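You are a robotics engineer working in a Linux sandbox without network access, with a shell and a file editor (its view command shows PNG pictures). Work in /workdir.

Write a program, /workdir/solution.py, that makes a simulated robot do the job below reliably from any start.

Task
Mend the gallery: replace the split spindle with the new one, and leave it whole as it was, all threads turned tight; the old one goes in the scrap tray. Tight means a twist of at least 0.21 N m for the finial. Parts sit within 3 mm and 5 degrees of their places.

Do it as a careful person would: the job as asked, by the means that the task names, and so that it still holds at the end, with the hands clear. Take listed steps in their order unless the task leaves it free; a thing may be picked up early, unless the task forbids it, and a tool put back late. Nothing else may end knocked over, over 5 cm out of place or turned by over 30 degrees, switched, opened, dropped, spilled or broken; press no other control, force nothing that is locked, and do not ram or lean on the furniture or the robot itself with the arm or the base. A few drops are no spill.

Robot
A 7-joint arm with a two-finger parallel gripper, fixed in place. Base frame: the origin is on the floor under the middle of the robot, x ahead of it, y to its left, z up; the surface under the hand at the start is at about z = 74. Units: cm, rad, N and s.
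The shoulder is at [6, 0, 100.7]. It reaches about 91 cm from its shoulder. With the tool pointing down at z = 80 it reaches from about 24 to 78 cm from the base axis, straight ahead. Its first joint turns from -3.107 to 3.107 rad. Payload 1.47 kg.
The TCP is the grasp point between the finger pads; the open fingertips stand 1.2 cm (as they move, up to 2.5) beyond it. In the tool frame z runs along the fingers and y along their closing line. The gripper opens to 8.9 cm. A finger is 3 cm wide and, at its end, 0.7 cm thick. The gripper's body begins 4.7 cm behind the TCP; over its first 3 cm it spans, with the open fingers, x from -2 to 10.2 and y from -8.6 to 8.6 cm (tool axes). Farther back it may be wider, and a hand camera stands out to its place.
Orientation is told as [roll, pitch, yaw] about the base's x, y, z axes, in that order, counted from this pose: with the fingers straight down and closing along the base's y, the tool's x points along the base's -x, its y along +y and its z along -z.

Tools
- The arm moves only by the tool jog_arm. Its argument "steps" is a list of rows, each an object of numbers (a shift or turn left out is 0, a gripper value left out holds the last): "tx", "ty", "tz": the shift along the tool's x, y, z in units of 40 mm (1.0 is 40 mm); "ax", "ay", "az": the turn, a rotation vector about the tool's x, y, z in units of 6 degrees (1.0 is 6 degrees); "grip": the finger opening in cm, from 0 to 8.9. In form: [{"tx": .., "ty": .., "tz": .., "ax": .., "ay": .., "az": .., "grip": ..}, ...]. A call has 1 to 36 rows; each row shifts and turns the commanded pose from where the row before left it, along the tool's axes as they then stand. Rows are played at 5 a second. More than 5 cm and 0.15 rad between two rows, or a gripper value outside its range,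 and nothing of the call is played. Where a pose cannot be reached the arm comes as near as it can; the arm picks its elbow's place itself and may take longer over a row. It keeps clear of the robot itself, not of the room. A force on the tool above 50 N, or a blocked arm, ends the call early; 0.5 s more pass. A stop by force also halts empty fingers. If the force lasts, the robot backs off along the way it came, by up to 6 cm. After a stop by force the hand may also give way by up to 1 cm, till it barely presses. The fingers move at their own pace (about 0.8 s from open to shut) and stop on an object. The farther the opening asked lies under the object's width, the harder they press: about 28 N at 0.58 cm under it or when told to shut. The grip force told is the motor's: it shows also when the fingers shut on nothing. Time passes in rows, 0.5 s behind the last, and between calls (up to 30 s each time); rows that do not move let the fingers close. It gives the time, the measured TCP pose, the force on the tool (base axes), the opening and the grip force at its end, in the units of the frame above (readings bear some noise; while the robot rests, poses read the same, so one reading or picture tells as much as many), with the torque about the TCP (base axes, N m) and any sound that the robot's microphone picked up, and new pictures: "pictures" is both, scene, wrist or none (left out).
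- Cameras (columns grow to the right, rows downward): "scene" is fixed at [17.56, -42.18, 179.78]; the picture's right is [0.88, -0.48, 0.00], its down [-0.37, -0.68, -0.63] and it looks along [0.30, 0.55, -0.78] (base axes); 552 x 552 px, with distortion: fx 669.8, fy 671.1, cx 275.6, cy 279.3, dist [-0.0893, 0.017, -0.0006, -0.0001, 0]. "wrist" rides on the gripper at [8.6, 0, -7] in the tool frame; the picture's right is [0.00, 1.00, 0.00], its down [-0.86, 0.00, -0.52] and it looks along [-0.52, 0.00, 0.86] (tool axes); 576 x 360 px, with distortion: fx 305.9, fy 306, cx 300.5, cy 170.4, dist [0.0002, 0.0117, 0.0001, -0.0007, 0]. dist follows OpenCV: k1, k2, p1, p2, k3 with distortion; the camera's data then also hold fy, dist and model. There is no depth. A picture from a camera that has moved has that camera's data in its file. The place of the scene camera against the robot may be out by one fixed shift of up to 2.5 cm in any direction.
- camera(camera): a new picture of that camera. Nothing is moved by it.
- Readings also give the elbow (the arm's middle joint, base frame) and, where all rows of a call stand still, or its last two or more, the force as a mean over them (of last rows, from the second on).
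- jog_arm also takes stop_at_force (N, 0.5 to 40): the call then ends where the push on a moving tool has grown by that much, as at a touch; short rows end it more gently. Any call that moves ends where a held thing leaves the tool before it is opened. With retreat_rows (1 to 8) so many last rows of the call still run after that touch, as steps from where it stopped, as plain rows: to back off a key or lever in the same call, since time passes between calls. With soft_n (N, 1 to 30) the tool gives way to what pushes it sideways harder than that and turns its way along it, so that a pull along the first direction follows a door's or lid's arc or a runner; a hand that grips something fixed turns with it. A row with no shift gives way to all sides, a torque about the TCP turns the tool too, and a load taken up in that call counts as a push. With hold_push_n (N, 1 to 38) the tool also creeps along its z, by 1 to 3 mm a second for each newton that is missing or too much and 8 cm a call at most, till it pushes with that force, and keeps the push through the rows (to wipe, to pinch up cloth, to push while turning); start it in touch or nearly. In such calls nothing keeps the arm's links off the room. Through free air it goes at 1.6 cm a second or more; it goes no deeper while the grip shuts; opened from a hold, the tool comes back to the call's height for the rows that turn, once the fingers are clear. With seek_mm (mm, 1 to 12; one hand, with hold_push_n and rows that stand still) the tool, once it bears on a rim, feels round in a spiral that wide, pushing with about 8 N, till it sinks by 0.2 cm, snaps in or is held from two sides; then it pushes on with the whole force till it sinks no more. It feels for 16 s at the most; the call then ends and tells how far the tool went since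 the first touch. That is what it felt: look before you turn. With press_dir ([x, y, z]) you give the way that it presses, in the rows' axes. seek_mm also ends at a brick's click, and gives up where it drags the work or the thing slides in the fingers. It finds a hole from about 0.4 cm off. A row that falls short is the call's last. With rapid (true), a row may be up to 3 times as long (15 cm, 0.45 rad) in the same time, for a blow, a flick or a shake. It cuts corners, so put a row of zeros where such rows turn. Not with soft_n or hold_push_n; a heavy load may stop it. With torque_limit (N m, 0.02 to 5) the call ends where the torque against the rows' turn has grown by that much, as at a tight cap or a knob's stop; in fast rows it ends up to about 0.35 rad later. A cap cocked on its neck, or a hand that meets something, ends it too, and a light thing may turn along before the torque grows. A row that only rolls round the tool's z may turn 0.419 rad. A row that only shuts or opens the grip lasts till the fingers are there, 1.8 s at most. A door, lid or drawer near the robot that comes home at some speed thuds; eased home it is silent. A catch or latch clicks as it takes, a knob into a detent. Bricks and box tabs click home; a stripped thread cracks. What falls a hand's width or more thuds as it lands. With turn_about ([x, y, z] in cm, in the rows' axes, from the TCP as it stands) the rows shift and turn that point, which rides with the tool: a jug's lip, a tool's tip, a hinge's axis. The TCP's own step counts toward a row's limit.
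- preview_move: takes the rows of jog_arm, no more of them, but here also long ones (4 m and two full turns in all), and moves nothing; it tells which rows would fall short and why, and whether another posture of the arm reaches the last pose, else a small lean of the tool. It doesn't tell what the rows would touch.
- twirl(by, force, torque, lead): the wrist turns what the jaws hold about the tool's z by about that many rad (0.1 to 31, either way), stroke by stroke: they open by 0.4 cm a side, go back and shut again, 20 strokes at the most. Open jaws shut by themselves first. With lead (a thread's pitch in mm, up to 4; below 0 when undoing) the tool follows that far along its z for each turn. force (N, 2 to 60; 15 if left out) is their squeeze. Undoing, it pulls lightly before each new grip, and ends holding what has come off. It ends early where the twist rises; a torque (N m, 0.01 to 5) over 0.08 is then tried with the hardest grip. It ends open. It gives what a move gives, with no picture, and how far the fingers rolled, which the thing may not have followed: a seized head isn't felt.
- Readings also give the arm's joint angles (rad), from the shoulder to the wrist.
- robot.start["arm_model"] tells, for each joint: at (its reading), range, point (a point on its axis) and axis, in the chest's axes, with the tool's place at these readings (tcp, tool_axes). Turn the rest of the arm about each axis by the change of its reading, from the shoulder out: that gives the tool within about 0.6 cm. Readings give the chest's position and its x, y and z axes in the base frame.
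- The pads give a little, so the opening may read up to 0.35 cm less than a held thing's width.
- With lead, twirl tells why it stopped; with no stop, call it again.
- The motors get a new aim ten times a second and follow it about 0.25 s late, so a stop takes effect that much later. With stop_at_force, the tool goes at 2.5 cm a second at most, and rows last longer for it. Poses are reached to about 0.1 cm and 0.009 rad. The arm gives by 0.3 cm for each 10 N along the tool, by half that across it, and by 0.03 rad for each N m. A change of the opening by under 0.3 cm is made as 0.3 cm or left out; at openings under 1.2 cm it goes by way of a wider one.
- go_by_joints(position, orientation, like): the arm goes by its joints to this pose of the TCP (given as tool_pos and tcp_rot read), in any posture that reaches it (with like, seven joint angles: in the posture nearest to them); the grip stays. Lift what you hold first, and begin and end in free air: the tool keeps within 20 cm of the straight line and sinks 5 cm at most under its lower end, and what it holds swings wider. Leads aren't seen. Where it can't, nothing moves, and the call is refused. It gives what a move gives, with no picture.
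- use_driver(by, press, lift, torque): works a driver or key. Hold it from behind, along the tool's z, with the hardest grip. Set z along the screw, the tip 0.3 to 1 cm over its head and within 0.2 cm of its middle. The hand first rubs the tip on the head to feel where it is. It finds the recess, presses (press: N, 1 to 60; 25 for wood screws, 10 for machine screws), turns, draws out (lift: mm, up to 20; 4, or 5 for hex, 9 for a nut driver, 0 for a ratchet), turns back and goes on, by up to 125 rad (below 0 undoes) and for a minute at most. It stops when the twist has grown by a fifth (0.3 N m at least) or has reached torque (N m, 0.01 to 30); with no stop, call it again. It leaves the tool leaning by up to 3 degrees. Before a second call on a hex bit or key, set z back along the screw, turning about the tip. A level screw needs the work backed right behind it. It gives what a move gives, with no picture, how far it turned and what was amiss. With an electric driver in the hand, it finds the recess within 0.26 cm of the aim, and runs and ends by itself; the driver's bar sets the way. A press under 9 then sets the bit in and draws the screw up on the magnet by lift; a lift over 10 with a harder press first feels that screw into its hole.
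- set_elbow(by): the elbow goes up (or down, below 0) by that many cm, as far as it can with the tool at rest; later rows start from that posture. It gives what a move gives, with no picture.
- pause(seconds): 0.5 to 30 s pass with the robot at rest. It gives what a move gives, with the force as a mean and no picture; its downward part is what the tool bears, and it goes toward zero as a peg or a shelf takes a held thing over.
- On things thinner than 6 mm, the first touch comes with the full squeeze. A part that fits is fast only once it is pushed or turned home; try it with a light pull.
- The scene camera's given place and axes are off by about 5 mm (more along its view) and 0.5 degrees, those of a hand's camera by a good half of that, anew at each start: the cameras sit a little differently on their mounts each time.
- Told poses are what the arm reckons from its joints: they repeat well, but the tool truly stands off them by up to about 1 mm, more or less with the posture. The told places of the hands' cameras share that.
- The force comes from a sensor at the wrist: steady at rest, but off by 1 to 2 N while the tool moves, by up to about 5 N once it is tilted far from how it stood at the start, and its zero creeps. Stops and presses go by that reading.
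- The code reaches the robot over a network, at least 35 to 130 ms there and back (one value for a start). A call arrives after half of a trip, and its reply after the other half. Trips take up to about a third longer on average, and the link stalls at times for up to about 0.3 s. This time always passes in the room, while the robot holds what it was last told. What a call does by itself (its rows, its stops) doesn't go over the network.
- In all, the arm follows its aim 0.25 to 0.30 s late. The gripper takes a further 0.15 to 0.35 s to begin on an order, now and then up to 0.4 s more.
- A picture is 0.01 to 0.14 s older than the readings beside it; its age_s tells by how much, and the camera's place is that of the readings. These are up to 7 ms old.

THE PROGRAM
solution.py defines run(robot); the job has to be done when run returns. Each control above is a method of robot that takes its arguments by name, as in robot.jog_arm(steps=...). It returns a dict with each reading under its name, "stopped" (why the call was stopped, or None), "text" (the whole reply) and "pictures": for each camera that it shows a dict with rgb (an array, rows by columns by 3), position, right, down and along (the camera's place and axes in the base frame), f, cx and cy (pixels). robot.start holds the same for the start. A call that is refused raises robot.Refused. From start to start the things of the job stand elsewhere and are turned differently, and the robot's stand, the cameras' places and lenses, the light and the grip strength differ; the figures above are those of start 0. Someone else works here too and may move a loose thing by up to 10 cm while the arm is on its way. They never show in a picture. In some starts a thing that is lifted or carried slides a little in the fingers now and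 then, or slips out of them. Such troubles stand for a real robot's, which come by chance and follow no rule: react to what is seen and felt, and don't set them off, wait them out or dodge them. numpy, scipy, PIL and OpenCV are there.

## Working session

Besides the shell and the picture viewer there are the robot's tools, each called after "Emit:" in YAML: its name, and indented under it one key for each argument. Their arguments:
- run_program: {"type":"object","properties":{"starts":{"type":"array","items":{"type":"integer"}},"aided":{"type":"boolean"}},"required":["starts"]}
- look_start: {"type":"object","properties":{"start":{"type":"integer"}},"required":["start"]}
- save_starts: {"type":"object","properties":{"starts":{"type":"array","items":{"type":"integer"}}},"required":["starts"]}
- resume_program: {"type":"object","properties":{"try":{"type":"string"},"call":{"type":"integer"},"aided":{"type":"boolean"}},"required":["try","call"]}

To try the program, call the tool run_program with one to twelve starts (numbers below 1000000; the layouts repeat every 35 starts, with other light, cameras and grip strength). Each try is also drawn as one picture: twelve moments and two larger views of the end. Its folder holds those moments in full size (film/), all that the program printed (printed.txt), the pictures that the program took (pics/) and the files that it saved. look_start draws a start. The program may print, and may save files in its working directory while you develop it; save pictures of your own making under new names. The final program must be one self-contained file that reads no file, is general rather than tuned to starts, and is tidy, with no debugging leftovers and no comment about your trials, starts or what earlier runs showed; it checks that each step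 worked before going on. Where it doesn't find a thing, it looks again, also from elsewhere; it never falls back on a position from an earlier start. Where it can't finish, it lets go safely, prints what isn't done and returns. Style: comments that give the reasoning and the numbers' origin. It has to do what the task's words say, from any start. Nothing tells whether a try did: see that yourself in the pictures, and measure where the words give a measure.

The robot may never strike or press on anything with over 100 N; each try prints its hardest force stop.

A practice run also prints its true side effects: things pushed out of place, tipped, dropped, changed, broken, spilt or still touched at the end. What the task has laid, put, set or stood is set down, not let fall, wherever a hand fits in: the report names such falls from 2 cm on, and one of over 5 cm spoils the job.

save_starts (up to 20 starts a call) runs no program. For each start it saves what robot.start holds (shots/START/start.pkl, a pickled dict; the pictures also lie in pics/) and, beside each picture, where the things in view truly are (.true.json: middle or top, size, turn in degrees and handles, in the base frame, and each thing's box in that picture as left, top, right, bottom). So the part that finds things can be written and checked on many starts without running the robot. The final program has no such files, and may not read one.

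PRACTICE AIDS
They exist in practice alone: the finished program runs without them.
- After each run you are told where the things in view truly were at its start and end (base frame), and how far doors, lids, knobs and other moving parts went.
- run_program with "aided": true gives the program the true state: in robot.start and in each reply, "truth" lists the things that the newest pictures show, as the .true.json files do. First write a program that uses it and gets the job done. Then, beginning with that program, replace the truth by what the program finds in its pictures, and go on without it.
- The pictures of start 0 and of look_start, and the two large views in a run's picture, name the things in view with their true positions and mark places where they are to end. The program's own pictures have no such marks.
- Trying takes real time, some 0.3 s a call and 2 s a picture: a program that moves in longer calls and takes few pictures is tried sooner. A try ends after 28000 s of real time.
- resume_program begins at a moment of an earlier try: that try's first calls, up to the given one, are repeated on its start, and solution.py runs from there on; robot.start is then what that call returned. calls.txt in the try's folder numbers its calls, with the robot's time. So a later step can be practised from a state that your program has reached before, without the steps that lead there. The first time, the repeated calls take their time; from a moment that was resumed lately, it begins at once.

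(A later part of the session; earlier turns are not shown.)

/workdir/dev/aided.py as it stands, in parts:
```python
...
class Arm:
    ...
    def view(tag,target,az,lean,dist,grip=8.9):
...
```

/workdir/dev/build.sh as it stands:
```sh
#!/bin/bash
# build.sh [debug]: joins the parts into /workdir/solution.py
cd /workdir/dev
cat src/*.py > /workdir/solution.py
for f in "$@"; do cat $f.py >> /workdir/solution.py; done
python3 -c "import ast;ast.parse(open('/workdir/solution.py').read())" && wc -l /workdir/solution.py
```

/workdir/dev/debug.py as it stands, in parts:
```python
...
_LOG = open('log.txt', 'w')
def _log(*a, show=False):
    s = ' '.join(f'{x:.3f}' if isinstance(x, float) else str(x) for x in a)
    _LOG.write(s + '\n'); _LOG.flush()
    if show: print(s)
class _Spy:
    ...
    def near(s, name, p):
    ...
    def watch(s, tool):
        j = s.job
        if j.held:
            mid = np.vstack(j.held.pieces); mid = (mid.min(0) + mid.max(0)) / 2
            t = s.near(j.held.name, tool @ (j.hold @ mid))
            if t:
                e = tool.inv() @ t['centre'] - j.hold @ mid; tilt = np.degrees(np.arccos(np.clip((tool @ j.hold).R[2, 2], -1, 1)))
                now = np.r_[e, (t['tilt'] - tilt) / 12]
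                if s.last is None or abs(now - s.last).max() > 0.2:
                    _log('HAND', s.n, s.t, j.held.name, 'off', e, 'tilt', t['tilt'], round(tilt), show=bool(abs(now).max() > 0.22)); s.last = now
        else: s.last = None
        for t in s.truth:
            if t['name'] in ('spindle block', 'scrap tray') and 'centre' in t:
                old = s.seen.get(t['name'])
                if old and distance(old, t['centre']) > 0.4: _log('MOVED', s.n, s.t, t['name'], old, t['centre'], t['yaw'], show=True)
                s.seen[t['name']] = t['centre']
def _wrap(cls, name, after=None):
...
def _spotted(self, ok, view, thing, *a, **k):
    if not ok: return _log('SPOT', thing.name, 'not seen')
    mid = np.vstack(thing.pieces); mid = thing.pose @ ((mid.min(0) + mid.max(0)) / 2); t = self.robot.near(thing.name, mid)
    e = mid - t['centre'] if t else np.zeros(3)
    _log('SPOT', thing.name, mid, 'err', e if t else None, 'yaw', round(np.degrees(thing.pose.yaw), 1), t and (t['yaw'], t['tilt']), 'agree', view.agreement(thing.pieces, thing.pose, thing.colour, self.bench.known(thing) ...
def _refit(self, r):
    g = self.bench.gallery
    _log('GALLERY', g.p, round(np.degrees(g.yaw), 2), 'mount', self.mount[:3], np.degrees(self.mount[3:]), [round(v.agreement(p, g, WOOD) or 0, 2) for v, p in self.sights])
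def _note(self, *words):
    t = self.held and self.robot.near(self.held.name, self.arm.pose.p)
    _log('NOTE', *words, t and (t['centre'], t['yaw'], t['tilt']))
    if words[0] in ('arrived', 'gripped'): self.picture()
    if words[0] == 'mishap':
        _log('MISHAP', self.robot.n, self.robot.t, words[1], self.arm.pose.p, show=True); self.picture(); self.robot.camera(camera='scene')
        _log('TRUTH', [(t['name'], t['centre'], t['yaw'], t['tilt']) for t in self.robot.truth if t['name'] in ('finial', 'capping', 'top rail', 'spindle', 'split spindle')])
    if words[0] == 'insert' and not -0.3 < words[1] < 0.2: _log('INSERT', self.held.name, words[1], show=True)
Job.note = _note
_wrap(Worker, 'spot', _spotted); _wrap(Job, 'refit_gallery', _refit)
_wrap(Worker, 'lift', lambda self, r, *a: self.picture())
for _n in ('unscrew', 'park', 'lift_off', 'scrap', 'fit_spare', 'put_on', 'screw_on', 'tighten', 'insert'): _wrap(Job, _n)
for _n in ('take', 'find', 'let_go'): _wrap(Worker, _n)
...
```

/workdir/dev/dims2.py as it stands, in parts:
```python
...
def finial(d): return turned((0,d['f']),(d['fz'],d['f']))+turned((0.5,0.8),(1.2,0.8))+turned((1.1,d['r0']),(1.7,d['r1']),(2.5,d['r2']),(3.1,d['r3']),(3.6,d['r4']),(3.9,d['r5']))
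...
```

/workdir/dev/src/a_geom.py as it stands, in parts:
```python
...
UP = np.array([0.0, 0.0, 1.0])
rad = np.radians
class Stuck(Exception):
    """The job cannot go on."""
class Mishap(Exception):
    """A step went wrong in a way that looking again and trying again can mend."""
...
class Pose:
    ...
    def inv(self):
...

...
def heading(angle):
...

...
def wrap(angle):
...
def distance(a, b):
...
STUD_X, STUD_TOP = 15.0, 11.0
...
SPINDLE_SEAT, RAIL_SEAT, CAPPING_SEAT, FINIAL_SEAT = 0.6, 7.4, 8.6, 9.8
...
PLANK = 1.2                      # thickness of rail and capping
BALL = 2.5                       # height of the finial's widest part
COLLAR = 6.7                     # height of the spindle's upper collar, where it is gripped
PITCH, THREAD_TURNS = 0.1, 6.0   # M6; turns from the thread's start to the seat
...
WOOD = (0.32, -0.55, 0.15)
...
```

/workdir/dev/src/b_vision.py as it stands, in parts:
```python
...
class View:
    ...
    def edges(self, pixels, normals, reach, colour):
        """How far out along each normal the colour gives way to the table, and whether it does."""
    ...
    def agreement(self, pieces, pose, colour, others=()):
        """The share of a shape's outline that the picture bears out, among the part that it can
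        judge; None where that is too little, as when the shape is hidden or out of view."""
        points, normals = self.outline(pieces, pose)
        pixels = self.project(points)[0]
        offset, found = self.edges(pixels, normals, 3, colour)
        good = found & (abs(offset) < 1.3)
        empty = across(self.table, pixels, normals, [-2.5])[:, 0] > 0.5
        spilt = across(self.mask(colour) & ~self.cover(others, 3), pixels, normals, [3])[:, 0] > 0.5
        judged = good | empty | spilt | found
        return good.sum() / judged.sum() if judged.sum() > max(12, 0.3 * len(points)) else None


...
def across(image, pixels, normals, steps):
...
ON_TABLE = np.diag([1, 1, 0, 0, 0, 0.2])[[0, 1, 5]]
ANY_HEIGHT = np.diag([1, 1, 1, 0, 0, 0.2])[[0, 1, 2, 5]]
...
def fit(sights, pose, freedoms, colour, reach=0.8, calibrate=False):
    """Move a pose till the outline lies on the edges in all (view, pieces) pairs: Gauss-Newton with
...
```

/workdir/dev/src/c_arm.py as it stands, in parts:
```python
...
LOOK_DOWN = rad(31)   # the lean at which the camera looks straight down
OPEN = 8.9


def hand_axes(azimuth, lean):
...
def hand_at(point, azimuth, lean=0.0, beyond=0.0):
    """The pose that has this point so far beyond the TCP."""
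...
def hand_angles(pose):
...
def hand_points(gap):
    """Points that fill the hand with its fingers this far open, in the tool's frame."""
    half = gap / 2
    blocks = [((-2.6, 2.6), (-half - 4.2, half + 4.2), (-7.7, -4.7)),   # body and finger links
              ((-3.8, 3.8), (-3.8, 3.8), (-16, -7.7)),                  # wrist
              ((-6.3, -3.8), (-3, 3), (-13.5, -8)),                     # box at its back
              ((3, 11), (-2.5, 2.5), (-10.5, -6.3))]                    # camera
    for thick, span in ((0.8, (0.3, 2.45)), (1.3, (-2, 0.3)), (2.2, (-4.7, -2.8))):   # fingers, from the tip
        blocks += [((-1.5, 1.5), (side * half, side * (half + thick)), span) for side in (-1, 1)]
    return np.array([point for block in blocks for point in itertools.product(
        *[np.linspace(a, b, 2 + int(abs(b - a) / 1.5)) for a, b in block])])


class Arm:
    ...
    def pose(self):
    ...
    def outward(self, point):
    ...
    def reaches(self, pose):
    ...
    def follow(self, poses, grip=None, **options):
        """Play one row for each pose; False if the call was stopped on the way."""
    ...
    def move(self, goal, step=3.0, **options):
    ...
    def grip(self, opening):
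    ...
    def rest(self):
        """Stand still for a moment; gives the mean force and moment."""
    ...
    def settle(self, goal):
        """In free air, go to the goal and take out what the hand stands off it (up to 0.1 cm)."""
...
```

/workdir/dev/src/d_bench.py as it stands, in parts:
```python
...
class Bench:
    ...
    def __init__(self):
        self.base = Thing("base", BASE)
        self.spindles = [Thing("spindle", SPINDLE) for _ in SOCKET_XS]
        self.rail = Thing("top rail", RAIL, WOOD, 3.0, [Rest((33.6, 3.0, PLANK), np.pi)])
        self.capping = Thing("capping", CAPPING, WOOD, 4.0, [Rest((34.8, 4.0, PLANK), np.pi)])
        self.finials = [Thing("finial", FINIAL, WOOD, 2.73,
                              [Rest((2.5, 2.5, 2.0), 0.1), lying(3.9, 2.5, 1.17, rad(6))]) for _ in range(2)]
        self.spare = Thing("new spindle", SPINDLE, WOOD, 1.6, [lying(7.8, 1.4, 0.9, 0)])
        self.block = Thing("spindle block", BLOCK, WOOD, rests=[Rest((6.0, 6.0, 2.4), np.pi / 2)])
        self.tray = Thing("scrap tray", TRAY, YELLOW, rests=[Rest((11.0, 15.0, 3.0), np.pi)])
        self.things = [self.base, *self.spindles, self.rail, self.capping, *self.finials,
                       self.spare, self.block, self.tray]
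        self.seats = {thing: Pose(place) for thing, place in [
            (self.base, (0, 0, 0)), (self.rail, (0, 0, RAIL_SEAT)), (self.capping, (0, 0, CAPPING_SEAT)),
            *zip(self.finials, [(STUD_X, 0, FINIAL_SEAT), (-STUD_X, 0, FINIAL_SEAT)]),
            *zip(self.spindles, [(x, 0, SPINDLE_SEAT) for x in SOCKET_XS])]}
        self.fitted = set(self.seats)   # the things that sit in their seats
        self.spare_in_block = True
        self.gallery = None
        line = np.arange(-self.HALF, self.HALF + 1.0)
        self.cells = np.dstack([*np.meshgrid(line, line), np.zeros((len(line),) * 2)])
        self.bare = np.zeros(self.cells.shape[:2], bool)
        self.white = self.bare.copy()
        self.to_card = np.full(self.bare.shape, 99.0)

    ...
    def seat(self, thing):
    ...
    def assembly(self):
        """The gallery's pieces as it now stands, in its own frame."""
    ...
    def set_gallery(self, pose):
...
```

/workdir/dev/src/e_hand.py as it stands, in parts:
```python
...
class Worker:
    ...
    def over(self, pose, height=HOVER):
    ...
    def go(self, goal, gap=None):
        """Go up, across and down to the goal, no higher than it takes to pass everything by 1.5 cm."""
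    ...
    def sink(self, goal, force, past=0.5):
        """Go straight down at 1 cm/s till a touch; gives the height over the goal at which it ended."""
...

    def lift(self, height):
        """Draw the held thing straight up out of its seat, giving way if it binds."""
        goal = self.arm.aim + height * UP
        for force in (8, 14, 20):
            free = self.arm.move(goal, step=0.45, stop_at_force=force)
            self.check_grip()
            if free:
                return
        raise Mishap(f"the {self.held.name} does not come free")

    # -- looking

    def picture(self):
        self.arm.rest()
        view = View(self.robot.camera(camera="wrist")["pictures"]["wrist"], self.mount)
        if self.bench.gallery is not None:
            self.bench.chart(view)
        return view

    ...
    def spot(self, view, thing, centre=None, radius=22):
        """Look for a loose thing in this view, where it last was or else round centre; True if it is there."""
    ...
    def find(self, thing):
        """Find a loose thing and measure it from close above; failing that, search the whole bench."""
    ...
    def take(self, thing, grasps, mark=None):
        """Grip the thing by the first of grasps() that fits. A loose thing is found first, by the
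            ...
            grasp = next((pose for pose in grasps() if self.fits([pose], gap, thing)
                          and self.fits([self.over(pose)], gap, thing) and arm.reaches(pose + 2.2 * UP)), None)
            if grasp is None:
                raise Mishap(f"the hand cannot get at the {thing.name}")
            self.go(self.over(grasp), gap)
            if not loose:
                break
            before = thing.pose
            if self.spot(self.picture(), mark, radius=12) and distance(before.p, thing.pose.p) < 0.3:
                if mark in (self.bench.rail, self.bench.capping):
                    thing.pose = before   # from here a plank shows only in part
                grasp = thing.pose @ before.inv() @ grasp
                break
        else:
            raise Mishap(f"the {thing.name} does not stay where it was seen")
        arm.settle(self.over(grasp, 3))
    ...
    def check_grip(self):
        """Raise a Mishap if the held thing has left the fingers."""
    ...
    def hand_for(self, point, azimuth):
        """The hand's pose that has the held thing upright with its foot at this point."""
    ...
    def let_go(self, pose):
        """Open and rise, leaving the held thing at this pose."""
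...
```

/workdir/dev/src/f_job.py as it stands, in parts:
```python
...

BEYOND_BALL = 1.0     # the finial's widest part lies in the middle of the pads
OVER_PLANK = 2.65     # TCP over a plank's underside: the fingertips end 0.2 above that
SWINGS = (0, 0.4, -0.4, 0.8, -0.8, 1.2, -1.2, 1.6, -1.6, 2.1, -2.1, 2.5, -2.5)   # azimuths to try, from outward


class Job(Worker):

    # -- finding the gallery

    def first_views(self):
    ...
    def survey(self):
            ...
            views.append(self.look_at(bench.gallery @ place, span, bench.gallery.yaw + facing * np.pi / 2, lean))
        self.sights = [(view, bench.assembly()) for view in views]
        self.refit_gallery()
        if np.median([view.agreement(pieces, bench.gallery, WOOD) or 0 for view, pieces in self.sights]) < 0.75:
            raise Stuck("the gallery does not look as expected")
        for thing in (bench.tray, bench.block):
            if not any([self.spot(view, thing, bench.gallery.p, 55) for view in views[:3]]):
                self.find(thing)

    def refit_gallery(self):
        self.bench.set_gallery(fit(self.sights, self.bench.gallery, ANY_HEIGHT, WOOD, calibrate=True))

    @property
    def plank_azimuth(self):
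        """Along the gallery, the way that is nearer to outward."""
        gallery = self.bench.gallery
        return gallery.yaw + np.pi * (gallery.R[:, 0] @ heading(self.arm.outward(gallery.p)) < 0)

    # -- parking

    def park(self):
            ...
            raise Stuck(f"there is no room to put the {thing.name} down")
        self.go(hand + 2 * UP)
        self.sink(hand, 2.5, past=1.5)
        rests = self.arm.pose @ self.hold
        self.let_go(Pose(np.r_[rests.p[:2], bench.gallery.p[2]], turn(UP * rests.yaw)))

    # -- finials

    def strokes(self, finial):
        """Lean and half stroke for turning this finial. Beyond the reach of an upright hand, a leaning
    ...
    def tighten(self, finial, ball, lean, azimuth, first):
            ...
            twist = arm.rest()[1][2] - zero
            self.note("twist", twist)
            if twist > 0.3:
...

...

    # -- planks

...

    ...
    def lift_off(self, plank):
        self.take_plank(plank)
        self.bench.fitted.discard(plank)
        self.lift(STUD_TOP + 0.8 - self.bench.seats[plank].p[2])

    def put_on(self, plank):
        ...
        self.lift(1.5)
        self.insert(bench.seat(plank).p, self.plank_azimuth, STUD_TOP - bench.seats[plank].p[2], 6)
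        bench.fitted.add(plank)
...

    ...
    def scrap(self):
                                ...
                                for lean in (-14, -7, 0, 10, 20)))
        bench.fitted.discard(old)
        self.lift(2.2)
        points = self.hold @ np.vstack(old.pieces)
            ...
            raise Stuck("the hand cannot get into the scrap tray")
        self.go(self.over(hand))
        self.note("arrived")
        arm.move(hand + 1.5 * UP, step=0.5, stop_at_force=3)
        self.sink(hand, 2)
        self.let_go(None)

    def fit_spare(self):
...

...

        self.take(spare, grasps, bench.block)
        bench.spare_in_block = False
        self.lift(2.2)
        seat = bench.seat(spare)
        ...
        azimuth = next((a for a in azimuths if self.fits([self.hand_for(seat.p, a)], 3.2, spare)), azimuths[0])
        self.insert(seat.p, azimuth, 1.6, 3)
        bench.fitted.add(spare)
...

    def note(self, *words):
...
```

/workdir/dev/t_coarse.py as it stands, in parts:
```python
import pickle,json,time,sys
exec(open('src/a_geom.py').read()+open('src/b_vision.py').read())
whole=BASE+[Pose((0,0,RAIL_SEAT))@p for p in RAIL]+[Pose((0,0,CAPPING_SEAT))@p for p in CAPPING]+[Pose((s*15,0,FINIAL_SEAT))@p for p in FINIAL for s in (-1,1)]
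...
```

```bash
cd /workdir/dev; python3 - <<'E'
def sub(f,a,b,c=1):
    s=open(f).read(); assert a in s,(f,a); open(f,'w').write(s.replace(a,b,c))
def between(f,a,b,new):
    s=open(f).read(); i=s.index(a); j=s.index(b,i); open(f,'w').write(s[:i]+new+s[j:])
J='src/f_job.py'; H='src/e_hand.py'; V='src/b_vision.py'; A='src/c_arm.py'
sub(V,"""self.edges(pixels, normals, 3, colour)
        good = found & (abs(offset) < 1.3)""","""self.edges(pixels, normals, 4, colour)
        good = found & (abs(offset) < 2)   # a side in deep shade can pass for table""")
sub(V,"across(self.table, pixels, normals, [-2.5])","across(self.table, pixels, normals, [-3])")
sub(A,"OPEN = 8.9\n","OPEN = 8.9\nTIPS = 2.45           # how far the tips of nearly shut fingers stand beyond the TCP\n")
sub(A,"(0.8, (0.3, 2.45))","(0.8, (0.3, TIPS))")
sub(J,"""BEYOND_BALL = 1.0     # the finial's widest part lies in the middle of the pads
""","")
sub(J,"""SWINGS = (""","""TIGHT = 0.21          # N m, as the task asks
SWINGS = (""")
between(J,"        self.sights = [","    @property\n    def plank_azimuth","""        sights = [(view, bench.assembly()) for view in views]
        bench.set_gallery(fit(sights, bench.gallery, ANY_HEIGHT, WOOD, calibrate=True))
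        if np.median([view.agreement(pieces, bench.gallery, WOOD) or 0 for view, pieces in sights]) < 0.75:
            raise Stuck("the gallery does not look as expected")
        # Pictures from above give the height to some 0.5 cm only, so it is felt on the capping.
        touch = hand_at(bench.gallery @ (0, 0, FINIAL_SEAT), self.plank_azimuth, beyond=TIPS)
        self.go(touch + 2 * UP, 0)
        height = self.sink(touch, 2, past=1.2)
        if not self.arm.reading["stopped"]:
            raise Stuck("the gallery is not where it was seen")
        self.arm.move(touch + 2 * UP)
        self.note("felt", height, bench.gallery.p[2] + height)
        bench.set_gallery(fit(sights, bench.gallery + height * UP, ON_TABLE, WOOD, calibrate=True))
        self.note("gallery", sights)
        for thing in (bench.tray, bench.block):
            if not any([self.spot(view, thing, bench.gallery.p, 55) for view in views[:3]]):
                self.find(thing)

""")
sub(J,"""        self.go(hand + 2 * UP)
        self.sink(hand, 2.5, past=1.5)
""","""        self.go(self.over(hand))
        if self.lower(hand) > 1.5:
            self.arm.move(self.over(hand))
            raise Mishap(f"something lies where the {thing.name} was to be put down")
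""")
between(J,"    # -- finials","    # -- planks",'''    # -- putting a thing into its place

    def insert(self, point, azimuth, depth, force, search):
        """Lower the held thing till its foot is at point, over a pin or into a hole that it meets depth
        higher. As it may have slid in the fingers, the rim's height is felt first, 0.8 cm to the side;
        that also levels a plank. Where it then lands on the rim, it is tried at the next offset."""
        arm, goal = self.arm, self.hand_for(point, azimuth)
        along, aside = heading(azimuth), heading(azimuth + np.pi / 2)
        rim = goal + depth * UP + 0.8 * aside
        self.go(self.over(rim, 2.5))
        self.note("arrived")
        slid = self.sink(rim, force, past=1.5)
        self.note("sounded", slid)
        if arm.reading["stopped"]:
            goal, above = goal + slid * UP, (depth + 0.4) * UP
            arm.move(goal + above + 0.8 * aside, step=0.5)
            for x, y in search:
                place = goal + x * along + y * aside
                arm.settle(place + above)
                height = self.sink(place, force)
                if 0.2 < height < depth - 0.25:   # in, but rubbing on one side
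                    self.note("rubs", height)
                    height = self.sink(place, force + 5)
                self.note("insert", height, x, y)
                if height < 0.3:
                    return
                arm.move(place + above, step=0.5)
        arm.move(self.over(rim, 2.5))
        raise Mishap(f"the {self.held.name} does not go into its place")

    # -- finials

    def unscrew(self, finial):
        arm, thread = self.arm, Thread(self.arm, self.bench.seat(finial))
        self.take(finial, lambda: [thread.hand(thread.least)])
        while thread.turns < 2 * THREAD_TURNS:
            thread.swing(thread.least, thread.most)
            self.note("undo", thread.turns)
            if thread.turns > THREAD_TURNS + 0.2:
                if self.lift(1.8, 5):
                    self.hold = thread.hand(thread.most).inv() @ (thread.seat + THREAD_TURNS * PITCH * UP)
                    return
            thread.regrip(thread.least)
        self.let_go(finial.pose)
        raise Stuck("a finial does not come off its stud")

    def screw_on(self, finial):
        arm, bench = self.arm, self.bench
        thread = Thread(arm, bench.seat(finial), THREAD_TURNS)

        def grasps():
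            ball = finial.pose @ (0, 0, BALL)
            return (hand_at(ball, arm.outward(ball) + swing, thread.lean, thread.depth) for swing in SWINGS)

        self.take(finial, grasps)
        self.lift(1.5)
        rise = THREAD_TURNS * PITCH
        self.insert(thread.seat.p + rise * UP, thread.most, STUD_TOP - FINIAL_SEAT - rise, 3, AROUND)
        bench.fitted.add(finial)
        finial.pose = thread.seat
        while thread.turns > -3:
            thread.regrip(thread.most)   # the first lets it find the stud's middle by itself
            free = thread.swing(thread.most, thread.least, torque_limit=0.15)
            self.note("screw", thread.turns, free)
            if thread.turns < 0.3 and not (free and thread.turns > -0.05):
                twist = thread.tighten()
                self.note("twist", twist)
                if twist > TIGHT + 0.02:   # the reading's noise
                    return self.let_go(thread.seat)
        self.let_go(thread.seat)
        raise Stuck("a finial does not get tight")

''')
sub(J,"class Job(Worker):","""# Offsets (along the hand's azimuth, across it) at which to try an insertion, nearest first. A hole takes
# what comes within 0.15 cm; a thing can slide or tip in the fingers only along the azimuth.
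AROUND = sorted(((0.17 * (i + j / 2), 0.15 * j) for i in range(-6, 7) for j in (-1, 0, 1)),
                key=lambda offset: np.hypot(offset[0], offset[1] * (1 + 5 * max(abs(offset[0]) - 0.1, 0))))


class Thread:
    \"\"\"The hand at work on a finial, with a count of the turns that the finial stands off its seat.
    Beyond the reach of an upright hand, a leaning one swings round the stud in shorter strokes.\"\"\"

    def __init__(self, arm, seat, turns=0.0):
        self.arm, self.seat, self.turns = arm, seat, turns
        self.middle = arm.outward(seat.p)
        for lean, half in ((0, 2.5), (20, 1.1), (24, 1.05), (28, 1.0), (32, 0.8), (36, 0.6)):
            self.lean, self.least, self.most = rad(lean), self.middle - half, self.middle + half
            # The deeper the grip, the more twist it passes on; the fingertips keep 0.3 over the capping.
            self.depth = TIPS + 1.5 * np.tan(self.lean) - (BALL - 0.3) / np.cos(self.lean)
            if all(arm.reaches(self.hand(azimuth, 0) + rise * UP)
                   for azimuth in (self.least, self.middle, self.most) for rise in (0, 3.5)):
                return
        raise Stuck("a finial is out of the arm's reach")

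    def hand(self, azimuth, turns=None):
        rise = PITCH * np.clip(self.turns if turns is None else turns, 0, THREAD_TURNS)
        return hand_at(self.seat @ (0, 0, BALL + rise), azimuth, self.lean, self.depth)

    def swing(self, start, end, step=None, **options):
        \"\"\"Swing the hand between two azimuths, along the thread if it grips; False if it was stopped.\"\"\"
        step = step or (0.13 if self.lean else 0.4)   # just under the limits for a row
        rate = (self.arm.opening == 0) / (2 * np.pi)
        azimuths = np.linspace(start, end, max(int(np.ceil(abs(end - start) / step)), 1) + 1)[1:]
        free = self.arm.follow([self.hand(a, self.turns + rate * (a - start)) for a in azimuths], **options)
        self.turns += rate * (self.azimuth - start)
        return free

    @property
    def azimuth(self):
        return self.middle + wrap(hand_angles(self.arm.aim)[0] - self.middle)

    def regrip(self, azimuth):
        self.arm.grip(FINIAL_WIDTH + 1)
        self.swing(self.azimuth, azimuth)
        self.arm.grip(0)
        if abs(self.arm.gap - FINIAL_WIDTH) > 0.35:
            raise Mishap("the finial is not on its stud")

    def tighten(self):
        \"\"\"Turn till the pads slip, which they do at about 0.3 N m, and give the twist then measured. It
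        swells and falls as they ride over the finial's twelve facets; the finial has borne the peak.\"\"\"
        turns = self.turns
        for shift in (0.17, 0.34):
            self.regrip(self.most - shift)
            self.swing(self.azimuth, self.most - 1.0, 0.1)
        self.arm.grip(FINIAL_WIDTH + 1)
        self.swing(self.azimuth, self.most)
        zero = np.mean([self.arm.rest()[1][2] for _ in range(3)])
        self.arm.grip(0)
        twists = [0, 0]
        while sorted(twists)[-2] < 0.28 and self.azimuth > self.most - 1.1:   # two facets
            self.swing(self.azimuth, self.azimuth - 0.025)
            twists.append(self.arm.reading["moment"][2] - zero)
        self.turns = turns - 0.4
        self.twists = twists
        return sorted(twists)[-2]


class Job(Worker):""")
sub('src/a_geom.py',"BALL = 2.5                       # height of the finial's widest part","BALL, FINIAL_WIDTH = 2.5, 2.73   # height and width of the finial's widest part")
sub('src/d_bench.py',"FINIAL, WOOD, 2.73,","FINIAL, WOOD, FINIAL_WIDTH,")
sub(J,"""                self.note("twist", twist)""","""                self.note("twist", twist, np.round(thread.twists, 2).tolist())""")
sub(J,"""        self.bench.fitted.discard(plank)
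        self.lift(STUD""","        self.lift(STUD")
sub(J,"STUD_TOP - bench.seats[plank].p[2], 6)","STUD_TOP - bench.seats[plank].p[2], 6, AROUND[:3])")
sub(J,"""        bench.fitted.discard(old)
        self.lift(2.2)""","        self.lift(2.6)")
sub(J,"""        arm.move(hand + 1.5 * UP, step=0.5, stop_at_force=3)
        self.sink(hand, 2)
""","""        self.lower(hand)
""")
sub(J,"""        bench.spare_in_block = False
        self.lift(2.2)""","""        self.lift(2.6)
        bench.spare_in_block = False""")
sub(J,"self.insert(seat.p, azimuth, 1.6, 3)","self.insert(seat.p, azimuth, 1.6, 3, AROUND)")
between(H,"    def lift(","    # -- looking",'''    def lower(self, goal):
        """Set the held thing down, feeling for what may lie in its way; gives the height as sink does."""
        if not self.arm.move(goal + 1.5 * UP, step=0.5, stop_at_force=3):
            self.check_grip()
            return self.arm.pose.p[2] - goal.p[2]
        return self.sink(goal, 2.5, past=1.5)

    def lift(self, height, force=None):
        """Draw the held thing straight up out of its seat. With a force it is a test: where that force
        does not free the thing, the hand comes back down and the answer is False."""
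        start = self.arm.aim
        for limit in [force] if force else [7, 12]:   # the pads slip from about 14 N on
            free = self.arm.move(start + height * UP, step=0.4, stop_at_force=limit)
            self.check_grip()
            if free:
                self.bench.fitted.discard(self.held)
                return True
        self.arm.move(start, step=0.3, stop_at_force=10)
        if force:
            return False
        name = self.held.name
        self.let_go(self.held.pose)
        raise Mishap(f"the {name} does not come free")

''')
sub(H,"distance(before.p, thing.pose.p) < 0.3:","distance(before.p, thing.pose.p) < 0.5:")
D='debug.py'
between(D,"def _refit(","def _note(","")
sub(D,"; _wrap(Job, 'refit_gallery', _refit)","")
sub(D,"""    t = self.held and self.robot.near(""","""    if words[0] == 'gallery':
        g = self.bench.gallery
        return _log('GALLERY', g.p, round(np.degrees(g.yaw), 2), 'mount', self.mount[:3], np.degrees(self.mount[3:]), np.array([v.agreement(p, g, WOOD) or 0 for v, p in words[1]]))
    t = self.held and self.robot.near(""")
sub(D,"'screw_on', 'tighten', 'insert')","'screw_on', 'insert')")
sub(D,"_wrap(Worker, 'lift', lambda self, r, *a: self.picture())","_wrap(Worker, 'lift')")
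sub(D,"if words[0] in ('arrived', 'gripped'): self.picture()","if words[0] in ('arrived',): self.picture()")
sub(D,"_log('INSERT', self.held.name, words[1], show=True)","_log('INSERT', self.held.name, *words[1:])")
sub(D,"show=bool(abs(now).max() > 0.22)","show=False")
sub(D,"show=bool(abs(e[:2]).max() > 0.25)","show=bool(abs(e[:2]).max() > 0.6)")
E
./build.sh debug; python3 -c "
import sys; sys.path.insert(0,'/workdir'); import os; os.chdir('/tmp')
from solution import *
print(np.round(AROUND,2).tolist())
for l in (0,20,24,28,32,36): print(l, TIPS + 1.5 * np.tan(rad(l)) - (BALL - 0.3) / np.cos(rad(l)))"
```

```text
1275 /workdir/solution.py
[[0.0, 0.0], [-0.17, 0.0], [0.17, 0.0], [-0.08, 0.15], [-0.08, -0.15], [0.08, 0.15], [0.08, -0.15], [-0.34, 0.0], [0.34, 0.0], [-0.26, 0.15], [-0.26, -0.15], [0.26, 0.15], [0.26, -0.15], [-0.51, 0.0], [0.51, 0.0], [-0.43, 0.15], [-0.43, -0.15], [0.43, 0.15], [0.43, -0.15], [-0.68, 0.0], [0.68, 0.0], [-0.6, 0.15], [-0.6, -0.15], [0.6, 0.15], [0.6, -0.15], [-0.85, 0.0], [0.85, 0.0], [-0.76, 0.15], [-0.76, -0.15], [0.76, 0.15], [0.76, -0.15], [-1.02, 0.0], [1.02, 0.0], [-0.94, 0.15], [-0.94, -0.15], [0.94, 0.15], [0.94, -0.15], [-1.1, -0.15], [1.1, 0.15]]
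0 0.25
20 0.6547642519522969
24 0.7096432152495011
28 0.7559100359763318
32 0.793111540467379
36 0.8204642415085042
```

```bash
cd /workdir/dev; python3 - <<'E'
def sub(f,a,b,c=1):
    s=open(f).read(); assert a in s,(f,a); open(f,'w').write(s.replace(a,b,c))
sub('src/f_job.py',"""            if thread.turns > THREAD_TURNS + 0.2:
                if self.lift(1.8, 5):
                    self.hold = thread.hand(thread.most).inv() @ (thread.seat + THREAD_TURNS * PITCH * UP)
                    return
""","""            if thread.turns > THREAD_TURNS + 0.2 and self.lift(1.8, 5):
                return
""")
E
cat > summ.py <<'E'
import sys,re,glob,os
for d in sorted(glob.glob(f'/workdir/runs/{sys.argv[1]}_start*'),key=lambda s:int(s.split('start')[1])):
    L=open(d+'/log.txt').read().split('\n'); out=[]; step=''; base=None; last=''
    for l in L:
        w=l.split(); m=[float(x) for x in re.findall(r'-?\d+\.?\d*',l)]
        if l.startswith('> ') and w[1] in('unscrew','lift_off','scrap','fit_spare','put_on','screw_on'): step=w[1]; ins=0
        if l.startswith('  #'): last=l
        if l.startswith('NOTE felt'): out.append(f'felt {m[1]:.2f}')
        if l.startswith('GALLERY'): out.append(f'G {m[0]} {m[1]} {m[3]}')
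        if l.startswith('NOTE sounded'): out.append(f'{step[:3]}:s{m[0]:.2f}')
        if l.startswith('NOTE insert'): out.append(f'{m[0]:.2f}')
        if l.startswith('NOTE rubs'): out.append(f'r{m[0]:.2f}')
        if l.startswith('NOTE screw') and 'False' in l: out.append(f'stop@{m[0]:.2f}/{m[4]:.0f}')
        if l.startswith('NOTE twist'): out.append(f'T{m[0]:.2f}/n{len(m)-8}/{m[-2]:.0f}')
        if l.startswith('NOTE gripped'): base=None
        if l.startswith('HAND'):
            v=m[2:]
            if base is not None and 'jog_arm' in last and int(last.split()[2])>3 and 'torque' not in last and 'stop_at' not in last.replace("'stop_at_force': 7",'').replace("'stop_at_force': 5",''): out.append(f'\n    [HAND {step} #{m[0]:.0f} {w[3]} {v[0]:.2f} {v[1]:.2f} {v[2]:.2f} tilt {v[3]:.0f}/{v[4]:.0f}]')
            base=v
        if l.startswith(('MISHAP','MOVED','TEXT','FAILED')): out.append('\n    '+l[:170])
    print(d.split('_')[-1],' '.join(out))
E
./build.sh debug
```

```text
1273 /workdir/solution.py
```

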